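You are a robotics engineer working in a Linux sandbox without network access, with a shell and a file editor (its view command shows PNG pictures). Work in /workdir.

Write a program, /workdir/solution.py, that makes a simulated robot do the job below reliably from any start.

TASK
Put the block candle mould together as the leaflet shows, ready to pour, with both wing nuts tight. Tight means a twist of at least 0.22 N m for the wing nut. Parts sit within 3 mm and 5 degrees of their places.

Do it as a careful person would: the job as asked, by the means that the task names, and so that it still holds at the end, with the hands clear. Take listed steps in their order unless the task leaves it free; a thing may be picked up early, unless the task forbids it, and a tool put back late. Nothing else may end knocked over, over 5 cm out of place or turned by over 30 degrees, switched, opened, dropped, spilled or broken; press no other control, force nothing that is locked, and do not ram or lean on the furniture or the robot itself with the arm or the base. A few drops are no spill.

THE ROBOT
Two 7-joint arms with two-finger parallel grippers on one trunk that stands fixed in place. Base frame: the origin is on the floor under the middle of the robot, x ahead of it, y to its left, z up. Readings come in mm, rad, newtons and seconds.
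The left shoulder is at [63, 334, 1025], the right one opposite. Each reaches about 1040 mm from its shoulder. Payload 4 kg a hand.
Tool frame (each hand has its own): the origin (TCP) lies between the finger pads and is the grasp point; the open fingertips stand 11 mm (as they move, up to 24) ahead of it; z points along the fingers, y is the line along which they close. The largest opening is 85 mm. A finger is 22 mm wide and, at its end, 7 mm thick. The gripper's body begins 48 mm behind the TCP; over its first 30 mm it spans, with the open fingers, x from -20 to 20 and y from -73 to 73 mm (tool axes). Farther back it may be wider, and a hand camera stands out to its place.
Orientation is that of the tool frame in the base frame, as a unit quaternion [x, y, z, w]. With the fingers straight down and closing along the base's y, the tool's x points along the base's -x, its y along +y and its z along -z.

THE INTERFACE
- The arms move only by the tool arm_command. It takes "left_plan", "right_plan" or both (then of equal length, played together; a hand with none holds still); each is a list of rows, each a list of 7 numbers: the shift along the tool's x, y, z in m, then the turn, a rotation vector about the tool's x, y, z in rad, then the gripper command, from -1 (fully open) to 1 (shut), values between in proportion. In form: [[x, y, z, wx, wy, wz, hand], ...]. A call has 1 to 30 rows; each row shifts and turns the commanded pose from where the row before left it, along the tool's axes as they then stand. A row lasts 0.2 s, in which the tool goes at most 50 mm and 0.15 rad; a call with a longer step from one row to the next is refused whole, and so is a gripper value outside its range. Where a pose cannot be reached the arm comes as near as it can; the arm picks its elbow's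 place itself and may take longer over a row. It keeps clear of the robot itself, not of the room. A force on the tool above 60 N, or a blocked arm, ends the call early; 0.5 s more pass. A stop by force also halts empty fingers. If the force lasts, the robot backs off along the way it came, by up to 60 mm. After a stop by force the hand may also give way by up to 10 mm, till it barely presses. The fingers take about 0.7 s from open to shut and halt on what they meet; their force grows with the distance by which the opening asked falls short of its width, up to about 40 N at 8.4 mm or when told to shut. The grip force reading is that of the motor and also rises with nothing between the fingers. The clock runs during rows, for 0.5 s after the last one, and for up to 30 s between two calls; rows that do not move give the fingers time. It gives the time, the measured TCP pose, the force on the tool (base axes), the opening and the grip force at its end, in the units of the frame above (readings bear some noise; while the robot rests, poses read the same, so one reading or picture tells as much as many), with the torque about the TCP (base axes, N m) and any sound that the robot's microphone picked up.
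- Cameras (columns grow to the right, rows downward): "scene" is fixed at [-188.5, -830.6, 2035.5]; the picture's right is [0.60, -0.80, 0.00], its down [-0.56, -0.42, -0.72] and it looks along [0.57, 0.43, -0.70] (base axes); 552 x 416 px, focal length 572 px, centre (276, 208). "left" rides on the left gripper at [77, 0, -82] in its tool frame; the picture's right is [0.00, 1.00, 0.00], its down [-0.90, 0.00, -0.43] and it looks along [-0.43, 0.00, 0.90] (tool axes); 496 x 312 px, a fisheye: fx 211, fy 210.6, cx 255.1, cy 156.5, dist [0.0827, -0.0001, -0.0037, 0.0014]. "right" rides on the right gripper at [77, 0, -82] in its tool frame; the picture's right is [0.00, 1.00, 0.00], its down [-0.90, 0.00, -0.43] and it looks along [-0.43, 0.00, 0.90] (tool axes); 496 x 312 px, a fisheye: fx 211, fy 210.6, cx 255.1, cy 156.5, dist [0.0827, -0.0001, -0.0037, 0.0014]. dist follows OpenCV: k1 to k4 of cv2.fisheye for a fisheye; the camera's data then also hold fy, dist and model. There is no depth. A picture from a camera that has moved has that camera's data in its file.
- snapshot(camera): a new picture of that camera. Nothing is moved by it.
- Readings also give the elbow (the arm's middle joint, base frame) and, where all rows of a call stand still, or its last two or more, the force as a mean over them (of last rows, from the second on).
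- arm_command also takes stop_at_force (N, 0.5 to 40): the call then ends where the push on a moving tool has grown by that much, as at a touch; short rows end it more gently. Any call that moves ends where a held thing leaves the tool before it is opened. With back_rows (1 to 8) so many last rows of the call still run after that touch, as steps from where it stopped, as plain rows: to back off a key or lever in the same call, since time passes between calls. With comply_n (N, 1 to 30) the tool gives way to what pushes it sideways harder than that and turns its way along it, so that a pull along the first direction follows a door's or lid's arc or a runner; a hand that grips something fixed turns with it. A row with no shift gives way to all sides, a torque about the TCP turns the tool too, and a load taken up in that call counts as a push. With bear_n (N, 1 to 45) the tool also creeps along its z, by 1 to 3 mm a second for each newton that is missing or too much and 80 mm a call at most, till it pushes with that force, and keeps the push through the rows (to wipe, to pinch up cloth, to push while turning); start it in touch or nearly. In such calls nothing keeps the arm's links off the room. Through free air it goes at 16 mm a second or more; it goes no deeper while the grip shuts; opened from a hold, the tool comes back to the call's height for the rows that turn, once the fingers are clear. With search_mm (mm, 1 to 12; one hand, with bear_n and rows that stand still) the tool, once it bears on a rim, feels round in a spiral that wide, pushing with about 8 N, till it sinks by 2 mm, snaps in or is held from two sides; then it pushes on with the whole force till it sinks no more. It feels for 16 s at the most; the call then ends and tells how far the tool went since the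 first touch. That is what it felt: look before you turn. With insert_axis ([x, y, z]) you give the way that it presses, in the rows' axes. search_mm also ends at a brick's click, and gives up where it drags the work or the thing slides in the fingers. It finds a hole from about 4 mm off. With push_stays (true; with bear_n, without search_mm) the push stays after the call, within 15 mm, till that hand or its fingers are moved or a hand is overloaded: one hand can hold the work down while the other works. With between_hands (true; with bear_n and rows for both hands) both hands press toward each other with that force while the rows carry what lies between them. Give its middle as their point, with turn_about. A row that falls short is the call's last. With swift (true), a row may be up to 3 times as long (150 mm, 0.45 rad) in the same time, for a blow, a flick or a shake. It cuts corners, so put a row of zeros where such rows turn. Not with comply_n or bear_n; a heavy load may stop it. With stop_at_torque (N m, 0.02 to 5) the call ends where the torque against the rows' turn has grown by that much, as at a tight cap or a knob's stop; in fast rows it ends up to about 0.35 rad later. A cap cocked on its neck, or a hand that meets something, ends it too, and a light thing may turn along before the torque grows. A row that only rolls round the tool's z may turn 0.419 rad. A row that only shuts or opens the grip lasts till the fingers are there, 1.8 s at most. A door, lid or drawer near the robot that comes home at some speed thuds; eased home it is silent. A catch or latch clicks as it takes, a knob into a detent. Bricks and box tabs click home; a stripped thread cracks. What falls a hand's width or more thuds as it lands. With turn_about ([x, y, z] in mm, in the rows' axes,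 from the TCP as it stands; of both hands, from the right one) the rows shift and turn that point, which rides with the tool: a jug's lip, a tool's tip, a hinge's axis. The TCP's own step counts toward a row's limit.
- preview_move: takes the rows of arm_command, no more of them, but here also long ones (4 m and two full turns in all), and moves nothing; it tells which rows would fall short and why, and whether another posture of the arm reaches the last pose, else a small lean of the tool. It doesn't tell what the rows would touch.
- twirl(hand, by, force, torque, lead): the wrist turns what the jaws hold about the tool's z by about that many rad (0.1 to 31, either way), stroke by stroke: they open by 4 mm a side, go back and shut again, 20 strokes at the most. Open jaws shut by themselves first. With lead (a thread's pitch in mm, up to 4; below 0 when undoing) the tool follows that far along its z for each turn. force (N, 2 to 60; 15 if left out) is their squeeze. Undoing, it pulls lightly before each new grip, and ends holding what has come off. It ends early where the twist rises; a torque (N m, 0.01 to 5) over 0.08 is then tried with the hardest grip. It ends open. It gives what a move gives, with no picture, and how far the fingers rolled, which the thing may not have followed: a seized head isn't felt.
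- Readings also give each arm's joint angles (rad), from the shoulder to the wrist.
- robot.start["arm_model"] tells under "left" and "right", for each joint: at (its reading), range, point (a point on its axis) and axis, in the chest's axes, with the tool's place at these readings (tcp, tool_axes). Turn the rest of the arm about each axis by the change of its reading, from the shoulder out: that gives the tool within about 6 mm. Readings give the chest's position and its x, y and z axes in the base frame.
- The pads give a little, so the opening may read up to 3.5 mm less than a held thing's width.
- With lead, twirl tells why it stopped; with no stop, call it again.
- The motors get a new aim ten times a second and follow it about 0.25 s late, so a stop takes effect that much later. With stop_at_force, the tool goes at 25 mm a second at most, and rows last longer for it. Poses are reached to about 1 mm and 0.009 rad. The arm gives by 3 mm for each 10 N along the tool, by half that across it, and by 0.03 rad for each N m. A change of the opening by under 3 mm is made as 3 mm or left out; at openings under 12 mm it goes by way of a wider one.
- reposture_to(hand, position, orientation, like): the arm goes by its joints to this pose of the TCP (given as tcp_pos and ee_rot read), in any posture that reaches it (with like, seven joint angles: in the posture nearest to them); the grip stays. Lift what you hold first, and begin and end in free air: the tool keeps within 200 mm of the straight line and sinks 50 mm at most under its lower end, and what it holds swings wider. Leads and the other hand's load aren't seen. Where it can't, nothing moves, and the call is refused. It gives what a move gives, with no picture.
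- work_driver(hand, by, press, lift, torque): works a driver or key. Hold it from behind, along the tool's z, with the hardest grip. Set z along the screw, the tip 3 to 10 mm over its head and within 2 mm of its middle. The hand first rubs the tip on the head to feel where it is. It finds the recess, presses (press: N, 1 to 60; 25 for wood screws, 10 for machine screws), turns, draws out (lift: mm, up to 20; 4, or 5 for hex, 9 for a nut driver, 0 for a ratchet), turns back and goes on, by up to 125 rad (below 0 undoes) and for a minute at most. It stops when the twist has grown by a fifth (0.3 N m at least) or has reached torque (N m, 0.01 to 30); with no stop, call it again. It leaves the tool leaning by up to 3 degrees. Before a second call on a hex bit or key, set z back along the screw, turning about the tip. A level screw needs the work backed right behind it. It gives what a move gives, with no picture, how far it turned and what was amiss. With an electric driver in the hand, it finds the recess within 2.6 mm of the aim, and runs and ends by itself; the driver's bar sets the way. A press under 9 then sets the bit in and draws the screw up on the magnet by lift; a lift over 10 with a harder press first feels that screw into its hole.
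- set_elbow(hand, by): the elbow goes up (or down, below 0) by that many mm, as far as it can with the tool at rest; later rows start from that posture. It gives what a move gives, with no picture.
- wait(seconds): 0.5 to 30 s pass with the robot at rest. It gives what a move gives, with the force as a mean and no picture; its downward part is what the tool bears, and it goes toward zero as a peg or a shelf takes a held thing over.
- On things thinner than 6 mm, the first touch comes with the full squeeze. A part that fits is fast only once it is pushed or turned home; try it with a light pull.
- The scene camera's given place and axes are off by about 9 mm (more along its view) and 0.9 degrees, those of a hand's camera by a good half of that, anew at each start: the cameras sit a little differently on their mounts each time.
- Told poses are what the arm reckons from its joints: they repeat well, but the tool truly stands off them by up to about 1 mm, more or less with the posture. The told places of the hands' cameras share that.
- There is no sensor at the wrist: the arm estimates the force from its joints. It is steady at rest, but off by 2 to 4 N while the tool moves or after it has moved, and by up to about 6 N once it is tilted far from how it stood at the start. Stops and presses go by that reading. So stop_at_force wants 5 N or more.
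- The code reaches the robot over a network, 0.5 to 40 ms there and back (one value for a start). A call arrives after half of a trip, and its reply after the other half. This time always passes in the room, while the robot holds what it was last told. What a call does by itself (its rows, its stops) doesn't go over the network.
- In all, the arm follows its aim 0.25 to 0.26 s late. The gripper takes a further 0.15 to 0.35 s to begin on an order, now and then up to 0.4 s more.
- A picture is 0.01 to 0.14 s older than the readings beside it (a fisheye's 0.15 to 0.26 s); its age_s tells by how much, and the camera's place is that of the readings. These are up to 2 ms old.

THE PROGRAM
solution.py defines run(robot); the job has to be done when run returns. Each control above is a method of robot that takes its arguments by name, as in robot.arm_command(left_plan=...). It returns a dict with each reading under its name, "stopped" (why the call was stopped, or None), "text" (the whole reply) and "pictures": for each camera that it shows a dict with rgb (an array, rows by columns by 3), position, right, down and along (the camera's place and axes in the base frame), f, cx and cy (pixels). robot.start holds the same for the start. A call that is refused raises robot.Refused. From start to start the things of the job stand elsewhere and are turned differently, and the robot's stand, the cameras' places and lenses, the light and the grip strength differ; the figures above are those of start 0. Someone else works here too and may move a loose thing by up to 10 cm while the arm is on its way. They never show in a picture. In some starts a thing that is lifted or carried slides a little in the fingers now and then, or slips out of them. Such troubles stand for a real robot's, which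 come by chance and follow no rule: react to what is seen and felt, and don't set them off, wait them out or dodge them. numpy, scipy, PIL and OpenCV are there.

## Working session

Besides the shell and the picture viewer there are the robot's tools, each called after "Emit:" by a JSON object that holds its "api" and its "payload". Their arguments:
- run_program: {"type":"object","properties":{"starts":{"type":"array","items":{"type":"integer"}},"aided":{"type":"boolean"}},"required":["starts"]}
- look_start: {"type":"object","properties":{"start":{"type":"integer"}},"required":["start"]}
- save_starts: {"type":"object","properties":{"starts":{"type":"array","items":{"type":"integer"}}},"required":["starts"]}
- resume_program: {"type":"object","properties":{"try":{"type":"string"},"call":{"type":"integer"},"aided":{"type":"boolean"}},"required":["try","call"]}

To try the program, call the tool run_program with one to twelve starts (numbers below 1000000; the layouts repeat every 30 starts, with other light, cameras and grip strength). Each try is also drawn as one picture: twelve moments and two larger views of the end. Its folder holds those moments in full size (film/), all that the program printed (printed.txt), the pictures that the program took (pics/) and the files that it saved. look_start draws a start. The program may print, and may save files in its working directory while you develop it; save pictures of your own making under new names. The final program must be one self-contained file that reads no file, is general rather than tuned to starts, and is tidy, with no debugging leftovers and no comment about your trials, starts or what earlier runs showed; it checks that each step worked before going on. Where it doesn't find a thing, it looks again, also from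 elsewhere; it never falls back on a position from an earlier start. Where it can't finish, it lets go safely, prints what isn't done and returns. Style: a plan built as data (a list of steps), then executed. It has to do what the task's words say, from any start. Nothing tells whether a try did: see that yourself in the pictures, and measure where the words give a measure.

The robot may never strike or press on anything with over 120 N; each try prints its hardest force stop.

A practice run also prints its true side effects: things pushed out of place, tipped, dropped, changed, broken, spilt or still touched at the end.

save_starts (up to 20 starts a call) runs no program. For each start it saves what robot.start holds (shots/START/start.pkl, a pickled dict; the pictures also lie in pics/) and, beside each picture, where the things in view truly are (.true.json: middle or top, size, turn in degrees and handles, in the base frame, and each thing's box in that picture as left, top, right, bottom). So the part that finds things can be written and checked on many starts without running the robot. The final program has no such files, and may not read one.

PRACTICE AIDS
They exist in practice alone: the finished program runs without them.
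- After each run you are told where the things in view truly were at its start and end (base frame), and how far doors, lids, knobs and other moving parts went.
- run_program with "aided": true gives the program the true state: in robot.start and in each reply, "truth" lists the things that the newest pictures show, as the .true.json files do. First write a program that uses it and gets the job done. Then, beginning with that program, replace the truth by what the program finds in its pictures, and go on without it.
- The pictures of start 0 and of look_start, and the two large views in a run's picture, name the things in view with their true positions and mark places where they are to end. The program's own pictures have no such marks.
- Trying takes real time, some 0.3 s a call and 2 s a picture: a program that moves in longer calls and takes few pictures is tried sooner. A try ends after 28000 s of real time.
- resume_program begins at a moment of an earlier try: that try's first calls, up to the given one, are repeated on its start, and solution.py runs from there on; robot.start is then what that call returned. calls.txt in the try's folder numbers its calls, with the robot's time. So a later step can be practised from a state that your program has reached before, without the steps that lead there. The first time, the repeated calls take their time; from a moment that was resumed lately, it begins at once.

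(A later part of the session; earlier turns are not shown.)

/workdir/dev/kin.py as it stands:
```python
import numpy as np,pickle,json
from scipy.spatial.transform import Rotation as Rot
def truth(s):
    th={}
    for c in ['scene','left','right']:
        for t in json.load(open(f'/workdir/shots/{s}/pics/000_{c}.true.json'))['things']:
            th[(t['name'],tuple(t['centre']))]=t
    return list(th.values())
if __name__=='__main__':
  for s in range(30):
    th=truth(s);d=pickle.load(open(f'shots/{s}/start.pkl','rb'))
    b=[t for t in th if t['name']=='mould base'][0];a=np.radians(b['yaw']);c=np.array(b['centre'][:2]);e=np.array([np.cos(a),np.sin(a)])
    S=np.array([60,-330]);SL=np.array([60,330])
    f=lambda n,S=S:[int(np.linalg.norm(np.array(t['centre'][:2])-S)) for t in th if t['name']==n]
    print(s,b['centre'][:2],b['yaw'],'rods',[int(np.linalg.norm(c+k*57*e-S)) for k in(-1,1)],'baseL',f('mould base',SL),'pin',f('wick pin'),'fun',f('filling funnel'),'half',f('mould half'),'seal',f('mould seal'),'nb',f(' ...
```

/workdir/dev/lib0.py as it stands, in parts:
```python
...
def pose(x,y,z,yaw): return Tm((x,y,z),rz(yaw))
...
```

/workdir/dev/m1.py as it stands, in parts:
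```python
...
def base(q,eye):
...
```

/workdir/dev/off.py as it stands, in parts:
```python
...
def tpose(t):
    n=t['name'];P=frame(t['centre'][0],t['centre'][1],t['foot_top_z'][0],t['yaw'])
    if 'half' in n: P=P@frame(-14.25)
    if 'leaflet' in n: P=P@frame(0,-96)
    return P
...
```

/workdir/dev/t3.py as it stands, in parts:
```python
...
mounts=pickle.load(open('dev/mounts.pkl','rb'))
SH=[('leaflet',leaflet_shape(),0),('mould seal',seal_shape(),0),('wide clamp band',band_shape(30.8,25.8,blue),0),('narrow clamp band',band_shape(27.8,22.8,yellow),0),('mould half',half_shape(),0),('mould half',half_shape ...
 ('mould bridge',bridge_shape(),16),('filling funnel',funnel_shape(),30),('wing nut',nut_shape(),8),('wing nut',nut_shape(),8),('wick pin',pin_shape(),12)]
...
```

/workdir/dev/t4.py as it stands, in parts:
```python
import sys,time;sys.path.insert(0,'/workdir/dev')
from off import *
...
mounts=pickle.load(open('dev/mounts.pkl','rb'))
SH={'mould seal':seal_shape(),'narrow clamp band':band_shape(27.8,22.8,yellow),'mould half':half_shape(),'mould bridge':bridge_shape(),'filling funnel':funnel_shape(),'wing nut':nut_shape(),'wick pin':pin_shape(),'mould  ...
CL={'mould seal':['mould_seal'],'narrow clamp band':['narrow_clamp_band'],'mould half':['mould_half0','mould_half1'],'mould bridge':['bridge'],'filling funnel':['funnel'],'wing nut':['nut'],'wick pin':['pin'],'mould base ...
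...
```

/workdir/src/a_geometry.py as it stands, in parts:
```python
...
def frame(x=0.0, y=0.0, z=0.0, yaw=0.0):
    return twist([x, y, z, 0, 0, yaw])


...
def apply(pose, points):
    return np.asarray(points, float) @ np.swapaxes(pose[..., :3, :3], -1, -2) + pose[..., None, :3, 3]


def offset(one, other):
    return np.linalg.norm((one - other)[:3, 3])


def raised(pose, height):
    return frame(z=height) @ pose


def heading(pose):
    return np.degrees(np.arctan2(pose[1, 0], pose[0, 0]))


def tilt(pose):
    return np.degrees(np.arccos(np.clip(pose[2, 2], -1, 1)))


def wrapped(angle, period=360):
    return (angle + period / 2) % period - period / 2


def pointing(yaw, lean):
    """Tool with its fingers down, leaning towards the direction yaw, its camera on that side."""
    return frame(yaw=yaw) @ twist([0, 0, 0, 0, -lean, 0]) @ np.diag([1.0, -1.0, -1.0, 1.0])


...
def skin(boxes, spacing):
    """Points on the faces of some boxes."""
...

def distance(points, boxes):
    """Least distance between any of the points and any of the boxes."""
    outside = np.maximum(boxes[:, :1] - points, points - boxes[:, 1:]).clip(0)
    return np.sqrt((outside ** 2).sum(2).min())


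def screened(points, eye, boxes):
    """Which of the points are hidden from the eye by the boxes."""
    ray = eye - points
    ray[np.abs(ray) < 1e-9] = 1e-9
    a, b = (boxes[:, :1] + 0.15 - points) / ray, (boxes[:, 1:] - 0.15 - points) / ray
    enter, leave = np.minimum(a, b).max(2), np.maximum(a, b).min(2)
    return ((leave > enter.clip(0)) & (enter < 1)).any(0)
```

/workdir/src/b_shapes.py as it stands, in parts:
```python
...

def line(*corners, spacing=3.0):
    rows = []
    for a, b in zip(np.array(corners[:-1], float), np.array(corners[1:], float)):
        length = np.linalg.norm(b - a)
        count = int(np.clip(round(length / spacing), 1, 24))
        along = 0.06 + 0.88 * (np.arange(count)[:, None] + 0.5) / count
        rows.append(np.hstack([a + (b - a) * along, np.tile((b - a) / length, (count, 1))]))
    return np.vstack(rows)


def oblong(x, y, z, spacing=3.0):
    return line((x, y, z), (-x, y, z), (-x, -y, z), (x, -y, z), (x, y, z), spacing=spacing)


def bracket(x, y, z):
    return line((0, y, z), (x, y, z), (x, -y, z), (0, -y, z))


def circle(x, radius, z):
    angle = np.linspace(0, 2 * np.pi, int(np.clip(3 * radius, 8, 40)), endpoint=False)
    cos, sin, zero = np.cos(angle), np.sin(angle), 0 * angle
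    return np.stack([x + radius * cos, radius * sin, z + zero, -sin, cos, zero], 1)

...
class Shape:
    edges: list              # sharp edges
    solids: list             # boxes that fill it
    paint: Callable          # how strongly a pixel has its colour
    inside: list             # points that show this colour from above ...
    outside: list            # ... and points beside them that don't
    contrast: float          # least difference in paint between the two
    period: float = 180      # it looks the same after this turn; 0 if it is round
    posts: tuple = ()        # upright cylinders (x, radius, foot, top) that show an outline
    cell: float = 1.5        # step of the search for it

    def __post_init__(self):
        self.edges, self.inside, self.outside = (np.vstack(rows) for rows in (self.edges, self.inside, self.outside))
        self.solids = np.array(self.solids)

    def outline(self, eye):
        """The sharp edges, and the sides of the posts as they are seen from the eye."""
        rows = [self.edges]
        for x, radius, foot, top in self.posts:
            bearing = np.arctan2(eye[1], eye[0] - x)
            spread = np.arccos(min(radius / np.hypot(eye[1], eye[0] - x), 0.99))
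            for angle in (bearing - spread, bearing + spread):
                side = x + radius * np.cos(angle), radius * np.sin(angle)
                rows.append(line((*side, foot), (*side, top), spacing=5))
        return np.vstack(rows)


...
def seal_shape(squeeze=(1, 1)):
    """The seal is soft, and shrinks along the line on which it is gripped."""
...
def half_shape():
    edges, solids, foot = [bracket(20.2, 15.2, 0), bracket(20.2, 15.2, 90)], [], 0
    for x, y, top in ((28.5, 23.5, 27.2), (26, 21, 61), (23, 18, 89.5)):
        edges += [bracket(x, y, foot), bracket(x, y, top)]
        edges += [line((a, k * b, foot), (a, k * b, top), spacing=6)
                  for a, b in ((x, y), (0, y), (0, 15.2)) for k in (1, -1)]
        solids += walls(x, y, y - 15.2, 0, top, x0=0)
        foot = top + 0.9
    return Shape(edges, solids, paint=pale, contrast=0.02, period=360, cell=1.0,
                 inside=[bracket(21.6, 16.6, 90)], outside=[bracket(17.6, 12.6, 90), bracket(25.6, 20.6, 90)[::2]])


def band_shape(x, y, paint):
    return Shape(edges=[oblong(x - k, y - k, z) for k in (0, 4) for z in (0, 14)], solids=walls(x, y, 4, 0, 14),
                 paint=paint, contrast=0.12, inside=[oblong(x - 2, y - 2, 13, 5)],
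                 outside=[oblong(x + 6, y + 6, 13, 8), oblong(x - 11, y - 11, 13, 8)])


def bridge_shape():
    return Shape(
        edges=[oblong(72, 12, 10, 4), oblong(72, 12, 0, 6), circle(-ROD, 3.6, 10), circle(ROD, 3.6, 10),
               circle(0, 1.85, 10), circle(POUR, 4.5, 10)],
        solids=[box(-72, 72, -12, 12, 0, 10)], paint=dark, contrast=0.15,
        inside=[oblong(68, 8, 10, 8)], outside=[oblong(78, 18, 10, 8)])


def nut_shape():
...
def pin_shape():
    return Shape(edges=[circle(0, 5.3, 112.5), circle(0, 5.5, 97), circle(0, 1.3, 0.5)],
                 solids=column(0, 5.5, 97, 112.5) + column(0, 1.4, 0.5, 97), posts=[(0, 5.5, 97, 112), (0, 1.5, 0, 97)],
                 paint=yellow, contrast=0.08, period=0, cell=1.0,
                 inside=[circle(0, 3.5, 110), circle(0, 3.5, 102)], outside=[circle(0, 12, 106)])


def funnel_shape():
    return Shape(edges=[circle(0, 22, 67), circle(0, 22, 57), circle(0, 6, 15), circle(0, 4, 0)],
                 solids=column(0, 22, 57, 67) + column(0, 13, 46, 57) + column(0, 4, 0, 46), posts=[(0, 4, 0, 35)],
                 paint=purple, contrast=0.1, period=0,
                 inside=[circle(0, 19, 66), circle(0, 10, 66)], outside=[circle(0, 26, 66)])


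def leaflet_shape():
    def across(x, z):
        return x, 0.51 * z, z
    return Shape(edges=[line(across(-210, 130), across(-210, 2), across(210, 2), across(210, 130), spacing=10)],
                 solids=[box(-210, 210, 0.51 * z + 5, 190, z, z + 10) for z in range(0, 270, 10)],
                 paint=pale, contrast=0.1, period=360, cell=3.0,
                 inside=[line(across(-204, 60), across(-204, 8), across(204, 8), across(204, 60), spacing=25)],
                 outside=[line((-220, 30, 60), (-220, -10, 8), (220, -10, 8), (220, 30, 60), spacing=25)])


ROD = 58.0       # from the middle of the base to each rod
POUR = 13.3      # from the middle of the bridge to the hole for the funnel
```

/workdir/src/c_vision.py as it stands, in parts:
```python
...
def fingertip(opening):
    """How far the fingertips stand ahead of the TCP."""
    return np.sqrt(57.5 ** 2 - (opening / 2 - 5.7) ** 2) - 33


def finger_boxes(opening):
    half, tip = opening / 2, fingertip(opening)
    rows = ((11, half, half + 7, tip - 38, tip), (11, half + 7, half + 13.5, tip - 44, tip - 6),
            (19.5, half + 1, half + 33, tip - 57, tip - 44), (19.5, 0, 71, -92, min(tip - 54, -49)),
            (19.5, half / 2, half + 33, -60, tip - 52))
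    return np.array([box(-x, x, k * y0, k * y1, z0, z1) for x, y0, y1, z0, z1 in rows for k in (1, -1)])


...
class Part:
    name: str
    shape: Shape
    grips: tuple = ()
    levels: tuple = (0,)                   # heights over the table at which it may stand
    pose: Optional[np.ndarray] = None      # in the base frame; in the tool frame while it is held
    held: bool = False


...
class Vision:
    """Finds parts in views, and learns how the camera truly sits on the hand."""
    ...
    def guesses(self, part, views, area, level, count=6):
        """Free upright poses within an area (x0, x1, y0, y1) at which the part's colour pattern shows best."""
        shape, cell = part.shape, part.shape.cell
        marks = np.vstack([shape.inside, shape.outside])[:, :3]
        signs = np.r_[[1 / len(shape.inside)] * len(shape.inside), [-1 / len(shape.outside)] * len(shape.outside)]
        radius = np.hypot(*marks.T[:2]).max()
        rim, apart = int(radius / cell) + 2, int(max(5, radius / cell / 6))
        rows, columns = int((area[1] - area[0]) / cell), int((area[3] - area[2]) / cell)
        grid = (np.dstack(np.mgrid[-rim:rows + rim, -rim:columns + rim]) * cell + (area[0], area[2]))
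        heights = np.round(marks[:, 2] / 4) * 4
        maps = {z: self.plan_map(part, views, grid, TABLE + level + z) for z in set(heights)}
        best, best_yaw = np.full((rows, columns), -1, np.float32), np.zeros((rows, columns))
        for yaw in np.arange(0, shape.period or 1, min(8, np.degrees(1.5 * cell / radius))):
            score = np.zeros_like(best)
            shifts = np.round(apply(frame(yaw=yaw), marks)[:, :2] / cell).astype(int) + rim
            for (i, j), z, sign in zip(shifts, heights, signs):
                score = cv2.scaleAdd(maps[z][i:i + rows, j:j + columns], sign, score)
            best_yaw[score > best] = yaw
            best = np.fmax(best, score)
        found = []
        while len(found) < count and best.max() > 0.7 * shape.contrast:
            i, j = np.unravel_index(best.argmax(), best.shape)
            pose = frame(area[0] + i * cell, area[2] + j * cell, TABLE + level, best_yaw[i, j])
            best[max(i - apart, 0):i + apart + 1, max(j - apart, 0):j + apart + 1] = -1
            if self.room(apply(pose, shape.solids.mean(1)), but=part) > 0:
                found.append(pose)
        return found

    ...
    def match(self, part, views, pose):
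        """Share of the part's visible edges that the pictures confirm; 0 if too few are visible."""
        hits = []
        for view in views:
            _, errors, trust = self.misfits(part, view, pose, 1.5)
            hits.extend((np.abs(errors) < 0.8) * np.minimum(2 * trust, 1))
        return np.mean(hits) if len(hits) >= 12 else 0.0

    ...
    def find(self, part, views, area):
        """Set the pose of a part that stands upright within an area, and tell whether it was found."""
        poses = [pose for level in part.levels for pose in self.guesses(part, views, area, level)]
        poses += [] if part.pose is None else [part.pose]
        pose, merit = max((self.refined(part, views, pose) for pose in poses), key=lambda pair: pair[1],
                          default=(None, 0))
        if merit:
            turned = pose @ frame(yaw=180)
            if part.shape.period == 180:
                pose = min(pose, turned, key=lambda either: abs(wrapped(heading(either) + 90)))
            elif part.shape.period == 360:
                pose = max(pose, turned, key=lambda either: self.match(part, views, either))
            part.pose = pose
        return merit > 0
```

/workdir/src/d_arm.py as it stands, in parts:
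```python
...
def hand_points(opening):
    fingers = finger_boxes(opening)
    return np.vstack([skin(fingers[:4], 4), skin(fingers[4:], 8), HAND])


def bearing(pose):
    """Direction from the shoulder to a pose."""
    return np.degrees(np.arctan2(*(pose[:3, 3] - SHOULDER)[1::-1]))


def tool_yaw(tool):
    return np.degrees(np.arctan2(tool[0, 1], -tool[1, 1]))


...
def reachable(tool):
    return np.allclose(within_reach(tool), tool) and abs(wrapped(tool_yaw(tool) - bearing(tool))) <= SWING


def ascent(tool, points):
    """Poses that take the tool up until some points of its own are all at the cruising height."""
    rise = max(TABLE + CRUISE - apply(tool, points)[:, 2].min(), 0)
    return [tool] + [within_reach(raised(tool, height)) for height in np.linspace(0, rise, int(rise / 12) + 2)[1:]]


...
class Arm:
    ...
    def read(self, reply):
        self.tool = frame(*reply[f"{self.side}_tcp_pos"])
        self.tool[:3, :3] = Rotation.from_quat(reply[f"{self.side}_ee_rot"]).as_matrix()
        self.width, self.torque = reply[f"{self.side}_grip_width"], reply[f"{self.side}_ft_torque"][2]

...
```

```bash
cd /workdir && python3 - <<'EOF'
p='src/a_geometry.py';s=open(p).read()
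a=s.index('def distance');b=s.index('def screened')
s=s[:a]+'''def distance(points, boxes, limit=20):
    """Least distance between any of the points and any of the boxes, up to a limit."""
    points = points[((points > boxes.min((0, 1)) - limit) & (points < boxes.max((0, 1)) + limit)).all(1)]
    outside = np.maximum(boxes[:, :1] - points, points - boxes[:, 1:]).clip(0)
    return np.sqrt((outside ** 2).sum(2).min(initial=limit ** 2))


'''+s[b:]
open(p,'w').write(s)
p='src/b_shapes.py';s=open(p).read()
s=s.replace("period: float = 180      # it looks the same after this turn; 0 if it is round","period: float = 180      # it looks the same after this turn")
s=s.replace("period=0","period=ROUND")
s=s.replace('''

ROD = 58.0       # from the middle of the base to each rod
POUR = 13.3      # from the middle of the bridge to the hole for the funnel
''','')
s=s.replace('''def line(*corners''','''ROD = 58.0       # from the middle of the base to each rod
POUR = 13.3      # from the middle of the bridge to the hole for the funnel
ROUND = 1        # the period of a round shape


def line(*corners''')
s=s.replace("paint=pale, contrast=0.02, period=360","paint=pale, contrast=0.1, period=360")
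s=s.replace('''        return np.vstack(rows)


def base_shape''','''        return np.vstack(rows)

    def joined(self, other, pose, landmark):
        """This shape with another fixed on it; a landmark is the colour pattern by which both are found."""
        corners = apply(pose, [list(product(*solid.T)) for solid in other.solids])
        edges = np.hstack([apply(pose, other.edges[:, :3]), other.edges[:, 3:] @ pose[:3, :3].T])
        both = replace(self, edges=[self.edges, edges],
                       solids=[*self.solids, *np.stack([corners.min(1), corners.max(1)], 1)])
        if landmark:
            both.paint, both.contrast = other.paint, other.contrast / 2
            both.inside, both.outside = apply(pose, other.inside[:, :3]), apply(pose, other.outside[:, :3])
        return both


def base_shape''')
open(p,'w').write(s)
p='src/c_vision.py';s=open(p).read()
s=s.replace("np.arange(0, shape.period or 1, min","np.arange(0, shape.period, min")
a=s.index("        if merit:\n            turned")
s=s[:a]+'''        if merit and part.shape.period == 360:
            part.pose = max(pose, pose @ frame(yaw=180), key=lambda either: self.match(part, views, either))
        elif merit:
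            turn = heading(pose) - (-90 if part.pose is None else heading(part.pose))
            part.pose = pose @ frame(yaw=wrapped(turn, part.shape.period) - turn)
        return merit > 0
'''
open(p,'w').write(s)
EOF
cat > src/e_grips.py <<'EOF'


# ------------------------------------------------------------------------- grips

@dataclass(frozen=True)
class Grip:
    """Two faces of a part on which the fingers can close."""
    width: float             # between the faces, when they are gripped
    low: float               # how low the fingertips go ...
    top: float               # ... and where the faces end, over the part's foot
    leans: tuple             # how far the hand may lean, the best first
    yaws: tuple = (0,)       # where it may lean to; the fingers close across that
    at: tuple = (0, 0)       # the middle between the faces
    spare: float = 14        # how much wider the fingers open
    squeeze: float = 11      # how much narrower they are told to shut

    def tool(self, yaw, lean):
        """The tool's pose in the part's frame that centres the pads on the faces."""
        depth, slope = self.top - self.low, np.tan(np.radians(lean)) + 1e-9
        back = (min(22 * np.cos(np.radians(lean)), depth / slope) - depth * slope) / 2
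        return frame(*self.at, self.low, yaw) @ frame(-back) @ pointing(0, lean) @ frame(11, 0, -fingertip(self.width))


@dataclass(frozen=True)
class Seat:
    """Where a part belongs on the mould."""
    places: tuple            # poses in the frame of what it goes on; it may take any that is free
    lead: float              # how high over its place it first meets anything
    on: str = "base"
    period: float = 180      # the turn after which it sits just as well
    aside: float = 0         # it comes down this far out along its x, clear of its twin
    short: float = 0         # it is let go this far over its place ...
    finish: Optional[Callable] = None      # ... and this takes it the rest of the way
    feel: float = 1.0        # spacing of the spots at which to feel for the way in
    landmark: bool = False   # its colour marks the mould from then on


@dataclass
class Hold:
    """A way to take a part and put it somewhere."""
    part: Part
    grip: Grip
    turn: float              # under which of its symmetries the part is taken
    tool: np.ndarray         # in the frame of the part so turned
    place: Optional[np.ndarray] = None     # in the frame of the mould's base
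    cost: float = 0


def turns(period):
    return np.arange(0, 360, max(period, 30))


def cramp(vision, part, pose, hold, lift):
    """How short of room the hand is on its way down to hold the part at a pose, and up again with it."""
    tool = pose @ hold.tool
    if not (reachable(tool) and reachable(raised(tool, lift))):
        return np.inf
    hand = hand_points(hold.grip.width + hold.grip.spare)
    load = apply(np.linalg.inv(hold.tool), skin(part.shape.solids, 8)) if lift else hand[:1]
    elsewhere = part if offset(pose, part.pose) > 1 else None
    room = np.inf
    for step in ascent(tool, np.vstack([hand, load])):
        room = min(room, vision.room(apply(step, hand), but=elsewhere))
        if np.hypot(*(step - tool)[:2, 3]) > 0.5:
            room = min(room, vision.room(apply(step, load), but=part) - 3)
        if room < 2:
            return np.inf
    return 1.5 * max(0, 7 - room)


def awkwardness(tool):
    return abs(wrapped(tool_yaw(tool) - bearing(tool))) / 45


def holds(part):
    """All the ways to take a part where it stands."""
    for rank, grip in enumerate(part.grips):
        for turn, yaw, (order, lean) in product(turns(part.shape.period), grip.yaws, enumerate(grip.leans)):
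            hold = Hold(part, grip, turn, grip.tool(yaw, lean), cost=4 * rank + order)
            tool = part.pose @ frame(yaw=turn) @ hold.tool
            if reachable(tool):
                yield replace(hold, cost=hold.cost + awkwardness(tool))


def best_hold(vision, parts, base, places, lead):
    """The easiest way, with room at both ends, to take one of the parts to one of the places; None if there is none."""
    options = [replace(hold, place=place, cost=hold.cost + awkwardness(base @ place @ hold.tool))
               for part in parts for hold in holds(part) for place in places]
    best = None
    for hold in sorted(options, key=lambda option: option.cost):
        if best and hold.cost >= best.cost:
            break
        hold.cost += cramp(vision, hold.part, base @ hold.place, hold, lead + 5)
        if hold.cost < np.inf:
            hold.cost += cramp(vision, hold.part, hold.part.pose @ frame(yaw=hold.turn), hold, hold.part.lift)
        if hold.cost < (best.cost if best else np.inf):
            best = hold
    return best


def ring_grips(x, y, height, **options):
    leans = (40, 35, 45, 30, 50, 25, 20, 10, 0)
    return Grip(x, 1.5, height, leans, yaws=(90,), **options), Grip(y, 1.5, height, leans, **options)


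def kit():
    """The parts, in the order in which they are looked for."""
    leans = (25, 30, 35, 40, 20, 45, 10, 0)
    pinches = [Grip(2.8, 79, 90, leans, (yaw, yaw + 180), at, spare=12)
               for yaw, at in ((90, (21.6, 0)), (0, (10, 16.6)), (0, (10, -16.6)))]
    rods = [Grip(12, 36, 52, (45, 50, 40, 55), tuple(turns(ROUND)), (x, 0), spare=10) for x in (-ROD, ROD)]
    return [
        Part("base", base_shape(), rods, lift=0),
        Part("leaflet", leaflet_shape()),
        Part("seal", seal_shape(), ring_grips(56.5, 47, 11.6, spare=19, squeeze=0)),
        Part("wide band", band_shape(30.8, 25.8, blue), ring_grips(61.6, 51.6, 14)),
        Part("narrow band", band_shape(27.8, 22.8, yellow), ring_grips(55.6, 45.6, 14)),
        *(Part("half", half_shape(), pinches) for _ in range(2)),
        Part("bridge", bridge_shape(), [Grip(24, 3, 10, (0, 10, 20), (0, 180))], (16,), lift=20),
        Part("funnel", funnel_shape(), [Grip(44.5, 54, 67, (20, 25, 30, 10, 35))], (30,), lift=20),
        *(Part("nut", nut_shape(), [Grip(14, 2, 10, (0,), spare=16, squeeze=14)], (8,), lift=20) for _ in range(2)),
        Part("pin", pin_shape(), [Grip(11, 100, 112.5, (25, 30, 20, 35))], (12,), lift=38),
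    ]
EOF
sed -i 's/^    held: bool = False$/    held: bool = False\n    lift: float = 5                        # how far it must go straight up when it is taken/' src/c_vision.py
cat > dev/t5.py <<'EOF'
import sys,time;sys.path.insert(0,'/workdir/dev')
from off import *
from kin import truth
N={'base':'mould base','leaflet':'leaflet','seal':'mould seal','wide band':'wide clamp band','narrow band':'narrow clamp band','half':'mould half','bridge':'mould bridge','funnel':'filling funnel','nut':'wing nut','pin':'wick pin'}
SE=[('seal',[frame(z=31)],1,180),('half',[frame(z=20),frame(z=20,yaw=180)],12,360),('half',[frame(z=20),frame(z=20,yaw=180)],12,360),('wide band',[frame(z=48)],34,180),('narrow band',[frame(z=82)],28,180),('drag',0,0,0),('bridge',[frame(z=110)],23,360),
 ('nut',[frame(ROD,z=126),frame(-ROD,z=126)],7,1),('nut',[frame(ROD,z=126),frame(-ROD,z=126)],7,1),('pin',[frame(z=23)],97,1),('funnel',[frame(POUR,z=106)],14,1)]
for s in range(30):
    t0=time.time();T=list(truth(s));parts=kit()
    for p in parts:
        c=[t for t in T if t['name']==N[p.name]]
        if c: T.remove(c[0]);p.pose=tpose(c[0])
    V=Vision(parts);base=parts[0];filled=[];out=[]
    for n,places,lead,per in SE:
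        if n=='drag':
            d=[np.hypot(*((base.pose@frame(x))[:2,3]-SHOULDER[:2])) for x in (-ROD,ROD)]
            if max(d)>630:
                g=base.grips[int(np.argmax(d))];hs=[h for h in holds(base) if h.grip is g and h.turn==0]
                for h in hs: h.cost+=cramp(V,base,base.pose,h,0)
                h=min(hs,key=lambda h:h.cost);out.append(f'DRAG{np.round(d)} {h.cost:.0f} y{tool_yaw(base.pose@h.tool):.0f} l{180-tilt(h.tool):.0f}');base.pose=frame(630-max(d))@base.pose
            continue
        c=[p for p in parts if p.name==n and p.pose is not None]
        if not c: out.append('-');continue
        pl=[q@frame(yaw=t) for q in places for t in turns(per) if not any(np.allclose(q,f) or (per==1 and offset(q,f)<1) for f in filled)]
        h=best_hold(V,c,base.pose,pl,lead)
        if h is None: out.append(n.upper()+'!!');parts.remove(c[0]);continue
        out.append(f'{n[:3]} g{list(h.part.grips).index(h.grip)} l{180-tilt(h.tool):.0f} c{h.cost:.0f}')
        filled.append(h.place);parts.remove(h.part);base.shape=base.shape.joined(h.part.shape,frame(z=16) if n=='seal' else frame(z=-6)@h.place if n=='nut' else h.place,False)
    print(s,'|'.join(out),round(time.time()-t0,1))
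EOF
python3 dev/t5.py
```

```text
0 sea g1 l0 c18|hal g0 l25 c8|hal g0 l25 c14|WIDE BAND!!|nar g0 l40 c5|bri g0 l0 c7|NUT!!|NUT!!|pin g0 l25 c6|fun g0 l20 c0 5.4
1 sea g1 l0 c18|hal g0 l25 c8|hal g0 l40 c15|WIDE BAND!!|nar g0 l40 c5|bri g0 l0 c7|NUT!!|NUT!!|pin g0 l25 c6|fun g0 l20 c0 5.4
2 sea g1 l0 c18|hal g0 l25 c8|hal g0 l40 c15|WIDE BAND!!|nar g0 l40 c5|DRAG[644. 647.] 10 y40 l45|bri g0 l0 c7|NUT!!|NUT!!|pin g0 l25 c6|fun g0 l20 c0 4.9
3 sea g1 l0 c18|hal g0 l25 c7|hal g0 l25 c13|WIDE BAND!!|nar g0 l40 c5|bri g0 l0 c7|NUT!!|NUT!!|pin g0 l25 c6|fun g0 l20 c0 4.3
4 sea g1 l0 c18|hal g0 l25 c7|hal g0 l25 c14|WIDE BAND!!|nar g0 l40 c5|bri g0 l0 c7|NUT!!|NUT!!|pin g0 l25 c6|fun g0 l20 c0 5.8
5 sea g1 l20 c28|hal g0 l25 c7|hal g0 l25 c13|WIDE BAND!!|nar g0 l40 c5|bri g0 l0 c7|NUT!!|NUT!!|pin g0 l25 c6|fun g0 l20 c0 4.5
6 sea g1 l20 c29|hal g0 l25 c7|hal g0 l25 c15|WIDE BAND!!|nar g0 l40 c6|bri g0 l0 c7|NUT!!|NUT!!|pin g0 l25 c6|fun g0 l20 c0 5.2
7 sea g1 l0 c19|hal g0 l25 c7|hal g0 l25 c14|WIDE BAND!!|nar g0 l40 c5|bri g0 l0 c6|NUT!!|NUT!!|pin g0 l25 c5|fun g0 l20 c0 4.2
8 sea g1 l0 c18|hal g0 l25 c7|hal g0 l25 c13|WIDE BAND!!|nar g0 l40 c4|bri g0 l0 c6|NUT!!|NUT!!|pin g0 l25 c6|fun g0 l20 c0 5.1
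9 sea g1 l0 c18|hal g0 l25 c8|hal g0 l25 c14|WIDE BAND!!|nar g0 l40 c5|bri g0 l0 c7|NUT!!|NUT!!|pin g0 l25 c6|fun g0 l20 c0 4.6
10 sea g1 l20 c22|hal g0 l25 c8|hal g0 l40 c15|WIDE BAND!!|nar g0 l40 c6|bri g0 l0 c7|NUT!!|NUT!!|pin g0 l25 c6|fun g0 l20 c0 4.5
11 sea g1 l0 c17|hal g0 l25 c7|hal g0 l25 c14|WIDE BAND!!|nar g0 l40 c6|bri g0 l0 c7|NUT!!|NUT!!|pin g0 l25 c6|fun g0 l20 c0 4.5
12 SEAL!!|hal g0 l25 c7|hal g0 l40 c15|WIDE BAND!!|nar g0 l40 c5|bri g0 l0 c7|NUT!!|NUT!!|pin g0 l25 c6|fun g0 l20 c1 4.9
13 sea g1 l0 c17|hal g0 l25 c7|hal g0 l25 c14|WIDE BAND!!|nar g0 l40 c6|DRAG[677. 634.] 7 y-43 l45|bri g0 l0 c6|NUT!!|NUT!!|pin g0 l25 c6|fun g0 l20 c0 5.5
14 sea g1 l0 c18|hal g0 l25 c7|hal g0 l25 c14|WIDE BAND!!|nar g0 l40 c6|bri g0 l0 c7|NUT!!|NUT!!|pin g0 l25 c6|fun g0 l20 c0 4.9
15 sea g1 l0 c18|hal g0 l25 c7|hal g0 l25 c13|WIDE BAND!!|nar g0 l40 c5|bri g0 l0 c6|NUT!!|NUT!!|pin g0 l25 c6|fun g0 l20 c0 5.4
16 sea g1 l0 c18|hal g0 l25 c7|hal g0 l25 c14|WIDE BAND!!|nar g0 l40 c5|bri g0 l0 c7|NUT!!|NUT!!|pin g0 l25 c6|fun g0 l20 c0 5.5
17 sea g1 l0 c18|hal g0 l25 c7|hal g0 l25 c14|WIDE BAND!!|nar g0 l40 c6|bri g0 l0 c7|NUT!!|NUT!!|pin g0 l25 c6|fun g0 l20 c0 4.3
18 sea g1 l0 c18|hal g0 l25 c8|hal g0 l40 c15|WIDE BAND!!|nar g0 l40 c5|bri g0 l0 c7|NUT!!|NUT!!|pin g0 l25 c6|fun g0 l20 c0 5.1
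19 sea g1 l0 c18|hal g0 l25 c7|hal g0 l25 c14|WIDE BAND!!|nar g0 l40 c6|bri g0 l0 c6|NUT!!|NUT!!|pin g0 l25 c6|fun g0 l20 c1 5.3
20 sea g1 l0 c18|hal g0 l25 c8|hal g0 l40 c15|WIDE BAND!!|nar g0 l40 c5|bri g0 l0 c7|NUT!!|NUT!!|pin g0 l25 c6|fun g0 l20 c0 5.8
21 sea g1 l0 c18|hal g0 l25 c7|hal g0 l25 c14|WIDE BAND!!|nar g0 l40 c5|bri g0 l0 c7|NUT!!|NUT!!|pin g0 l25 c6|fun g0 l20 c0 5.0
22 SEAL!!|hal g0 l25 c8|hal g0 l25 c15|WIDE BAND!!|nar g0 l40 c5|bri g0 l0 c7|NUT!!|NUT!!|pin g0 l25 c6|fun g0 l20 c0 5.1
23 sea g1 l0 c18|hal g0 l25 c7|hal g0 l25 c14|WIDE BAND!!|nar g0 l40 c5|bri g0 l0 c7|NUT!!|NUT!!|pin g0 l25 c6|fun g0 l20 c0 4.3
24 sea g1 l0 c18|hal g0 l25 c7|hal g0 l25 c14|WIDE BAND!!|nar g0 l40 c5|bri g0 l0 c6|NUT!!|NUT!!|pin g0 l25 c6|fun g0 l20 c0 4.4
25 sea g1 l0 c18|hal g0 l25 c7|hal g0 l25 c14|WIDE BAND!!|nar g0 l40 c6|bri g0 l0 c7|NUT!!|NUT!!|pin g0 l25 c6|fun g0 l20 c0 4.7
26 sea g1 l0 c18|hal g0 l25 c8|hal g0 l25 c14|WIDE BAND!!|nar g0 l40 c6|bri g0 l0 c6|NUT!!|NUT!!|pin g0 l25 c6|fun g0 l20 c0 4.5
27 sea g1 l0 c18|hal g0 l25 c7|hal g0 l40 c16|WIDE BAND!!|nar g0 l40 c5|bri g0 l0 c7|NUT!!|NUT!!|pin g0 l25 c6|fun g0 l20 c0 5.5
28 sea g1 l0 c18|hal g0 l25 c7|hal g0 l25 c13|WIDE BAND!!|nar g0 l40 c6|bri g0 l0 c7|NUT!!|NUT!!|pin g0 l25 c6|fun g0 l20 c0 5.6
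29 sea g1 l0 c17|hal g0 l25 c8|hal g0 l25 c14|WIDE BAND!!|nar g0 l40 c5|bri g0 l0 c6|NUT!!|NUT!!|pin g0 l25 c6|fun g0 l20 c0 4.6
```

```bash
cd /workdir && python3 - <<'EOF'
p='src/e_grips.py';s=open(p).read()
s=s.replace("""    spare: float = 14        # how much wider the fingers open
""","""    spare: float = 14        # how much wider the fingers open to take the part ...
    slack: float = 5         # ... and to let it go
""")
s=s.replace("""def cramp(vision, part, pose, hold, lift):
    \"\"\"How short of room the hand is on its way down to hold the part at a pose, and up again with it.\"\"\"
    tool = pose @ hold.tool
""","""def cramp(vision, hold, pose, spare, lift):
    \"\"\"How short of room the hand is on its way down to a hold on the part at some pose, and up again.\"\"\"
    part, tool = hold.part, pose @ hold.tool
""")
s=s.replace("hand_points(hold.grip.width + hold.grip.spare)","hand_points(hold.grip.width + spare)")
s=s.replace("cramp(vision, hold.part, base @ hold.place, hold, lead + 5)","cramp(vision, hold, base @ hold.place, hold.grip.slack, lead + 5)")
s=s.replace("cramp(vision, hold.part, hold.part.pose @ frame(yaw=hold.turn), hold, hold.part.lift)","cramp(vision, hold, hold.part.pose @ frame(yaw=hold.turn), hold.grip.spare, hold.part.lift)")
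s=s.replace("spare=19, squeeze=0","spare=19, slack=10.5, squeeze=0")
s=s.replace("at, spare=12)","at, spare=12, slack=10)")
s=s.replace("[Grip(14, 2, 10, (0,), spare=16, squeeze=14)]","[Grip(14, 1.5, 10, (35, 30, 40, 25, 20, 10, 0), slack=8)]")
s=s.replace("[Grip(24, 3, 10, (0, 10, 20), (0, 180))]","[Grip(24, 3, 10, (0, 10, 20), (0, 180), slack=8)]")
open(p,'w').write(s)
EOF
sed -i 's/cramp(V,base,base.pose,h,0)/cramp(V,h,base.pose,h.grip.spare,0)/' dev/t5.py; python3 dev/t5.py
```

```text
0 sea g0 l45 c8|hal g0 l25 c8|hal g0 l25 c14|WIDE BAND!!|nar g0 l40 c3|bri g0 l0 c8|nut g0 l40 c4|nut g0 l40 c6|pin g0 l25 c6|fun g0 l20 c0 5.5
1 sea g1 l0 c18|hal g0 l25 c8|hal g0 l40 c14|WIDE BAND!!|nar g0 l40 c3|bri g0 l0 c8|nut g0 l40 c4|nut g0 l20 c6|pin g0 l25 c6|fun g0 l20 c0 6.1
2 sea g0 l45 c7|hal g0 l25 c8|hal g0 l40 c15|WIDE BAND!!|nar g0 l40 c3|DRAG[644. 647.] 10 y40 l45|bri g0 l0 c8|nut g0 l40 c4|nut g0 l20 c6|pin g0 l25 c6|fun g0 l20 c0 5.0
3 sea g0 l45 c7|hal g0 l25 c7|hal g0 l25 c13|WIDE BAND!!|nar g0 l40 c3|bri g0 l0 c8|nut g0 l40 c4|nut g0 l40 c6|pin g0 l25 c6|fun g0 l20 c0 4.7
4 sea g0 l45 c7|hal g0 l25 c7|hal g0 l25 c13|WIDE BAND!!|nar g0 l40 c3|bri g0 l0 c8|nut g0 l40 c4|nut g0 l20 c7|pin g0 l25 c6|fun g0 l20 c0 6.4
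5 sea g0 l45 c7|hal g0 l25 c7|hal g0 l25 c13|WIDE BAND!!|nar g0 l40 c3|bri g0 l0 c8|nut g0 l40 c4|nut g0 l20 c7|pin g0 l25 c6|fun g0 l20 c0 4.9
6 sea g0 l45 c7|hal g0 l25 c7|hal g0 l25 c14|WIDE BAND!!|nar g0 l40 c4|bri g0 l0 c8|nut g0 l40 c4|nut g0 l20 c6|pin g0 l25 c6|fun g0 l20 c0 5.2
7 sea g0 l45 c6|hal g0 l25 c7|hal g0 l25 c13|WIDE BAND!!|nar g0 l40 c3|bri g0 l0 c7|nut g0 l40 c3|NUT!!|pin g0 l25 c6|fun g0 l20 c0 4.4
8 sea g0 l45 c7|hal g0 l25 c7|hal g0 l25 c13|WIDE BAND!!|nar g0 l40 c3|bri g0 l0 c8|nut g0 l40 c3|nut g0 l40 c7|pin g0 l25 c6|fun g0 l20 c0 6.0
9 sea g0 l45 c7|hal g0 l25 c8|hal g0 l25 c14|WIDE BAND!!|nar g0 l40 c3|bri g0 l0 c8|nut g0 l40 c4|nut g0 l20 c7|pin g0 l25 c6|fun g0 l20 c0 5.2
10 sea g0 l45 c7|hal g0 l25 c8|hal g0 l40 c15|WIDE BAND!!|nar g0 l40 c4|bri g0 l0 c8|nut g0 l40 c4|nut g0 l20 c6|pin g0 l25 c6|fun g0 l20 c0 5.1
11 sea g0 l45 c10|hal g0 l25 c7|hal g0 l25 c13|WIDE BAND!!|nar g0 l40 c4|bri g0 l0 c8|nut g0 l40 c4|nut g0 l20 c7|pin g0 l25 c6|fun g0 l20 c0 4.8
12 sea g0 l45 c7|hal g0 l25 c7|hal g0 l40 c15|WIDE BAND!!|nar g0 l40 c4|bri g0 l0 c8|nut g0 l40 c4|nut g0 l20 c6|pin g0 l25 c6|fun g0 l20 c1 5.0
13 sea g0 l45 c7|hal g0 l25 c7|hal g0 l25 c13|WIDE BAND!!|nar g0 l40 c4|DRAG[677. 634.] 7 y-43 l45|bri g0 l0 c7|nut g0 l40 c3|nut g0 l20 c7|pin g0 l25 c6|fun g0 l20 c0 5.3
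14 sea g1 l0 c18|hal g0 l25 c7|hal g0 l25 c13|WIDE BAND!!|nar g0 l40 c4|bri g0 l0 c8|nut g0 l40 c4|nut g0 l20 c6|pin g0 l25 c6|fun g0 l20 c0 5.3
15 sea g0 l45 c7|hal g0 l25 c7|hal g0 l25 c13|WIDE BAND!!|nar g0 l40 c3|bri g0 l0 c7|nut g0 l40 c3|nut g0 l20 c7|pin g0 l25 c6|fun g0 l20 c0 5.7
16 sea g0 l45 c7|hal g0 l25 c7|hal g0 l25 c13|WIDE BAND!!|nar g0 l40 c3|bri g0 l0 c8|nut g0 l40 c4|nut g0 l20 c6|pin g0 l25 c6|fun g0 l20 c0 5.7
17 sea g0 l45 c7|hal g0 l25 c7|hal g0 l25 c14|WIDE BAND!!|nar g0 l40 c4|bri g0 l0 c8|nut g0 l40 c4|nut g0 l20 c6|pin g0 l25 c6|fun g0 l20 c0 4.8
18 sea g1 l0 c18|hal g0 l25 c8|hal g0 l40 c15|WIDE BAND!!|nar g0 l40 c3|bri g0 l0 c8|nut g0 l40 c4|nut g0 l20 c7|pin g0 l25 c6|fun g0 l20 c0 5.3
19 sea g0 l45 c7|hal g0 l25 c7|hal g0 l25 c13|WIDE BAND!!|nar g0 l40 c4|bri g0 l0 c8|nut g0 l40 c4|nut g0 l20 c8|pin g0 l25 c7|fun g0 l20 c1 5.3
20 sea g1 l0 c18|hal g0 l25 c8|hal g0 l40 c15|WIDE BAND!!|nar g0 l40 c3|bri g0 l0 c8|nut g0 l40 c4|nut g0 l20 c6|pin g0 l25 c6|fun g0 l20 c0 6.1
21 sea g0 l45 c7|hal g0 l25 c7|hal g0 l25 c13|WIDE BAND!!|nar g0 l40 c3|bri g0 l0 c8|nut g0 l40 c3|nut g0 l20 c7|pin g0 l25 c6|fun g0 l20 c0 5.2
22 SEAL!!|hal g0 l25 c8|hal g0 l25 c14|WIDE BAND!!|nar g0 l40 c3|bri g0 l0 c8|nut g0 l40 c4|nut g0 l40 c6|pin g0 l25 c6|fun g0 l20 c0 5.6
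23 sea g1 l0 c18|hal g0 l25 c7|hal g0 l25 c13|WIDE BAND!!|nar g0 l40 c3|bri g0 l0 c8|nut g0 l40 c3|nut g0 l40 c6|pin g0 l25 c6|fun g0 l20 c0 5.4
24 sea g0 l45 c7|hal g0 l25 c7|hal g0 l25 c13|WIDE BAND!!|nar g0 l40 c3|bri g0 l0 c8|nut g0 l40 c3|nut g0 l20 c6|pin g0 l25 c7|fun g0 l20 c0 5.1
25 sea g0 l45 c7|hal g0 l25 c7|hal g0 l25 c13|WIDE BAND!!|nar g0 l40 c4|bri g0 l0 c8|nut g0 l40 c4|nut g0 l20 c6|pin g0 l25 c6|fun g0 l20 c0 5.1
26 sea g0 l45 c7|hal g0 l25 c8|hal g0 l25 c14|WIDE BAND!!|nar g0 l40 c4|bri g0 l0 c7|nut g0 l40 c3|nut g0 l20 c7|pin g0 l25 c6|fun g0 l20 c0 5.1
27 sea g0 l45 c7|hal g0 l25 c7|hal g0 l40 c15|WIDE BAND!!|nar g0 l40 c3|bri g0 l0 c8|nut g0 l40 c4|nut g0 l20 c6|pin g0 l25 c6|fun g0 l20 c0 5.9
28 sea g1 l0 c18|hal g0 l25 c7|hal g0 l25 c12|WIDE BAND!!|nar g0 l40 c4|bri g0 l0 c8|nut g0 l40 c3|nut g0 l40 c6|pin g0 l25 c6|fun g0 l20 c0 6.1
29 sea g1 l0 c17|hal g0 l25 c8|hal g0 l25 c14|WIDE BAND!!|nar g0 l40 c4|bri g0 l0 c7|nut g0 l40 c3|nut g0 l20 c8|pin g0 l25 c6|fun g0 l20 c0 5.8
```

```bash
cd /workdir && python3 - <<'EOF'
p='src/c_vision.py';s=open(p).read()
a=s.index("    rows = ((11, half, half + 7");b=s.index("    return np.array([box(-x, x, k * y0")
s=s[:a]+'''    rows = ((11, half, half + 7, tip - 38, tip), (11, half + 7, half + 13.5, tip - 44, tip - 6),
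            (19.5, half + 1, half + 33, tip - 50, tip - 44), (19.5, half - 5, half + 33, tip - 57, tip - 50),
            (19.5, 0.55 * half + 3, half + 38, -58, tip - 57), (19.5, 0, 22, -58, -49), (19.5, 0, 71, -92, -58))
'''+s[b:]
open(p,'w').write(s)
p='src/e_grips.py';s=open(p).read()
s=s.replace("return Grip(x, 1.5, height, leans, yaws=(90,), **options), Grip(y, 1.5, height, leans, **options)","return Grip(x, 1.5, height, leans, (90,), (0, -7), **options), Grip(y, 1.5, height, leans, **options)")
s=s.replace("(35, 30, 40, 25, 20, 10, 0), slack=8)]","(35, 30, 40, 25, 45, 20, 10, 0), (0, -12, 12), slack=8)]")
s=s.replace("hold = Hold(part, grip, turn, grip.tool(yaw, lean), cost=4 * rank + order)","hold = Hold(part, grip, turn, grip.tool(yaw, lean), cost=4 * rank + order + (yaw % 30 > 0) * 3)")
open(p,'w').write(s)
EOF
python3 dev/t5.py
```

```text
0 sea g0 l35 c10|hal g0 l25 c8|hal g0 l25 c14|wid g0 l40 c3|nar g0 l40 c3|bri g0 l0 c8|nut g0 l35 c2|nut g0 l35 c3|pin g0 l25 c6|fun g0 l20 c0 4.9
1 sea g0 l40 c9|hal g0 l25 c8|hal g0 l40 c14|wid g0 l40 c3|nar g0 l40 c3|bri g0 l0 c8|nut g0 l35 c3|nut g0 l35 c4|pin g0 l25 c6|fun g0 l20 c0 5.4
2 sea g0 l40 c5|hal g0 l25 c8|hal g0 l40 c15|wid g0 l40 c3|nar g0 l40 c3|DRAG[644. 647.] 10 y70 l40|bri g0 l0 c8|nut g0 l35 c2|nut g0 l35 c4|pin g0 l25 c6|fun g0 l20 c0 4.3
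3 sea g0 l40 c5|hal g0 l25 c7|hal g0 l25 c13|wid g0 l40 c4|nar g0 l40 c3|bri g0 l0 c8|nut g0 l35 c2|nut g0 l35 c4|pin g0 l25 c6|fun g0 l20 c0 4.0
4 sea g0 l40 c5|hal g0 l25 c7|hal g0 l25 c13|wid g0 l40 c4|nar g0 l40 c3|bri g0 l0 c8|nut g0 l35 c2|nut g0 l35 c5|pin g0 l25 c6|fun g0 l20 c0 5.6
5 sea g0 l40 c5|hal g0 l25 c7|hal g0 l25 c13|wid g0 l40 c3|nar g0 l40 c3|bri g0 l0 c8|nut g0 l35 c3|nut g0 l40 c5|pin g0 l25 c6|fun g0 l20 c0 4.3
6 sea g0 l40 c5|hal g0 l25 c7|hal g0 l25 c14|wid g0 l40 c3|nar g0 l40 c4|bri g0 l0 c8|nut g0 l35 c2|nut g0 l35 c5|pin g0 l25 c6|fun g0 l20 c0 4.9
7 sea g0 l40 c4|hal g0 l25 c7|hal g0 l25 c13|wid g0 l40 c3|nar g0 l40 c3|bri g0 l0 c7|nut g0 l35 c2|nut g0 l35 c4|pin g0 l25 c6|fun g0 l20 c0 4.3
8 sea g0 l40 c5|hal g0 l25 c7|hal g0 l25 c13|wid g0 l40 c3|nar g0 l40 c3|bri g0 l0 c8|nut g0 l35 c2|nut g0 l35 c4|pin g0 l25 c6|fun g0 l20 c0 5.3
9 sea g0 l40 c5|hal g0 l25 c8|hal g0 l25 c14|wid g0 l40 c4|nar g0 l40 c3|bri g0 l0 c8|nut g0 l35 c3|nut g0 l35 c4|pin g0 l25 c6|fun g0 l20 c0 4.8
10 sea g0 l40 c5|hal g0 l25 c8|hal g0 l40 c15|wid g0 l40 c3|nar g0 l40 c4|bri g0 l0 c8|nut g0 l35 c3|nut g0 l35 c5|pin g0 l25 c6|fun g0 l20 c0 4.6
11 sea g0 l40 c9|hal g0 l25 c7|hal g0 l25 c13|wid g0 l40 c4|nar g0 l40 c4|bri g0 l0 c8|nut g0 l35 c3|nut g0 l35 c5|pin g0 l25 c6|fun g0 l20 c0 4.6
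12 sea g0 l40 c5|hal g0 l25 c7|hal g0 l40 c15|wid g0 l40 c3|nar g0 l40 c4|bri g0 l0 c8|nut g0 l35 c2|nut g0 l40 c4|pin g0 l25 c6|fun g0 l20 c1 4.9
13 sea g0 l40 c6|hal g0 l25 c7|hal g0 l25 c13|wid g0 l40 c4|nar g0 l40 c4|DRAG[677. 634.] inf y-73 l45|bri g0 l0 c7|nut g0 l35 c2|nut g0 l35 c5|pin g0 l25 c6|fun g0 l20 c0 5.7
14 sea g1 l0 c18|hal g0 l25 c7|hal g0 l25 c13|wid g0 l40 c4|nar g0 l40 c4|bri g0 l0 c8|nut g0 l35 c2|nut g0 l35 c5|pin g0 l25 c6|fun g0 l20 c0 5.6
15 sea g0 l40 c7|hal g0 l25 c7|hal g0 l25 c13|wid g0 l40 c3|nar g0 l40 c3|bri g0 l0 c7|nut g0 l35 c1|nut g0 l35 c6|pin g0 l25 c6|fun g0 l20 c0 6.0
16 sea g0 l40 c5|hal g0 l25 c7|hal g0 l25 c13|wid g0 l40 c7|nar g0 l40 c3|bri g0 l0 c8|nut g0 l35 c2|nut g0 l35 c4|pin g0 l25 c6|fun g0 l20 c0 5.8
17 sea g0 l40 c5|hal g0 l25 c7|hal g0 l25 c14|wid g0 l40 c5|nar g0 l40 c4|bri g0 l0 c8|nut g0 l35 c3|nut g0 l35 c4|pin g0 l25 c6|fun g0 l20 c0 4.9
18 sea g1 l0 c18|hal g0 l25 c8|hal g0 l40 c15|wid g0 l40 c3|nar g0 l40 c3|bri g0 l0 c8|nut g0 l40 c4|nut g0 l35 c5|pin g0 l25 c6|fun g0 l20 c0 6.0
19 sea g0 l40 c5|hal g0 l25 c7|hal g0 l25 c13|wid g0 l40 c4|nar g0 l40 c4|bri g0 l0 c8|nut g0 l35 c3|nut g0 l35 c6|pin g0 l25 c7|fun g0 l20 c1 5.7
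20 sea g0 l45 c11|hal g0 l25 c8|hal g0 l40 c15|wid g0 l40 c3|nar g0 l40 c3|bri g0 l0 c8|nut g0 l35 c2|nut g0 l35 c3|pin g0 l25 c6|fun g0 l20 c0 5.0
21 sea g0 l40 c5|hal g0 l25 c7|hal g0 l25 c13|wid g0 l40 c3|nar g0 l40 c3|bri g0 l0 c8|nut g0 l35 c2|nut g0 l35 c6|pin g0 l25 c6|fun g0 l20 c0 4.7
22 SEAL!!|hal g0 l25 c8|hal g0 l25 c14|wid g0 l40 c3|nar g0 l40 c3|bri g0 l0 c8|nut g0 l35 c2|nut g0 l35 c4|pin g0 l25 c6|fun g0 l20 c0 4.9
23 sea g1 l0 c18|hal g0 l25 c7|hal g0 l25 c13|wid g0 l40 c3|nar g0 l40 c3|bri g0 l0 c8|nut g0 l35 c2|nut g0 l35 c4|pin g0 l25 c6|fun g0 l20 c0 4.5
24 sea g0 l40 c5|hal g0 l25 c7|hal g0 l25 c13|wid g0 l40 c4|nar g0 l40 c3|bri g0 l0 c8|nut g0 l35 c1|nut g0 l35 c5|pin g0 l25 c7|fun g0 l20 c0 4.3
25 sea g0 l40 c5|hal g0 l25 c7|hal g0 l25 c13|wid g0 l40 c4|nar g0 l40 c4|bri g0 l0 c8|nut g0 l35 c2|nut g0 l35 c4|pin g0 l25 c6|fun g0 l20 c0 4.1
26 sea g0 l45 c7|hal g0 l25 c8|hal g0 l25 c14|wid g0 l40 c5|nar g0 l40 c4|bri g0 l0 c7|nut g0 l35 c2|nut g0 l35 c4|pin g0 l25 c6|fun g0 l20 c0 4.4
27 sea g0 l40 c5|hal g0 l25 c7|hal g0 l40 c15|wid g0 l40 c5|nar g0 l40 c3|bri g0 l0 c8|nut g0 l35 c3|nut g0 l35 c4|pin g0 l25 c6|fun g0 l20 c0 5.3
28 sea g0 l50 c9|hal g0 l25 c7|hal g0 l25 c12|wid g0 l40 c3|nar g0 l40 c4|bri g0 l0 c8|nut g0 l35 c2|nut g0 l40 c4|pin g0 l25 c6|fun g0 l20 c0 5.8
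29 sea g1 l0 c17|hal g0 l25 c8|hal g0 l25 c14|wid g0 l40 c4|nar g0 l40 c4|bri g0 l0 c7|nut g0 l35 c1|nut g0 l35 c4|pin g0 l25 c6|fun g0 l20 c0 4.8
```

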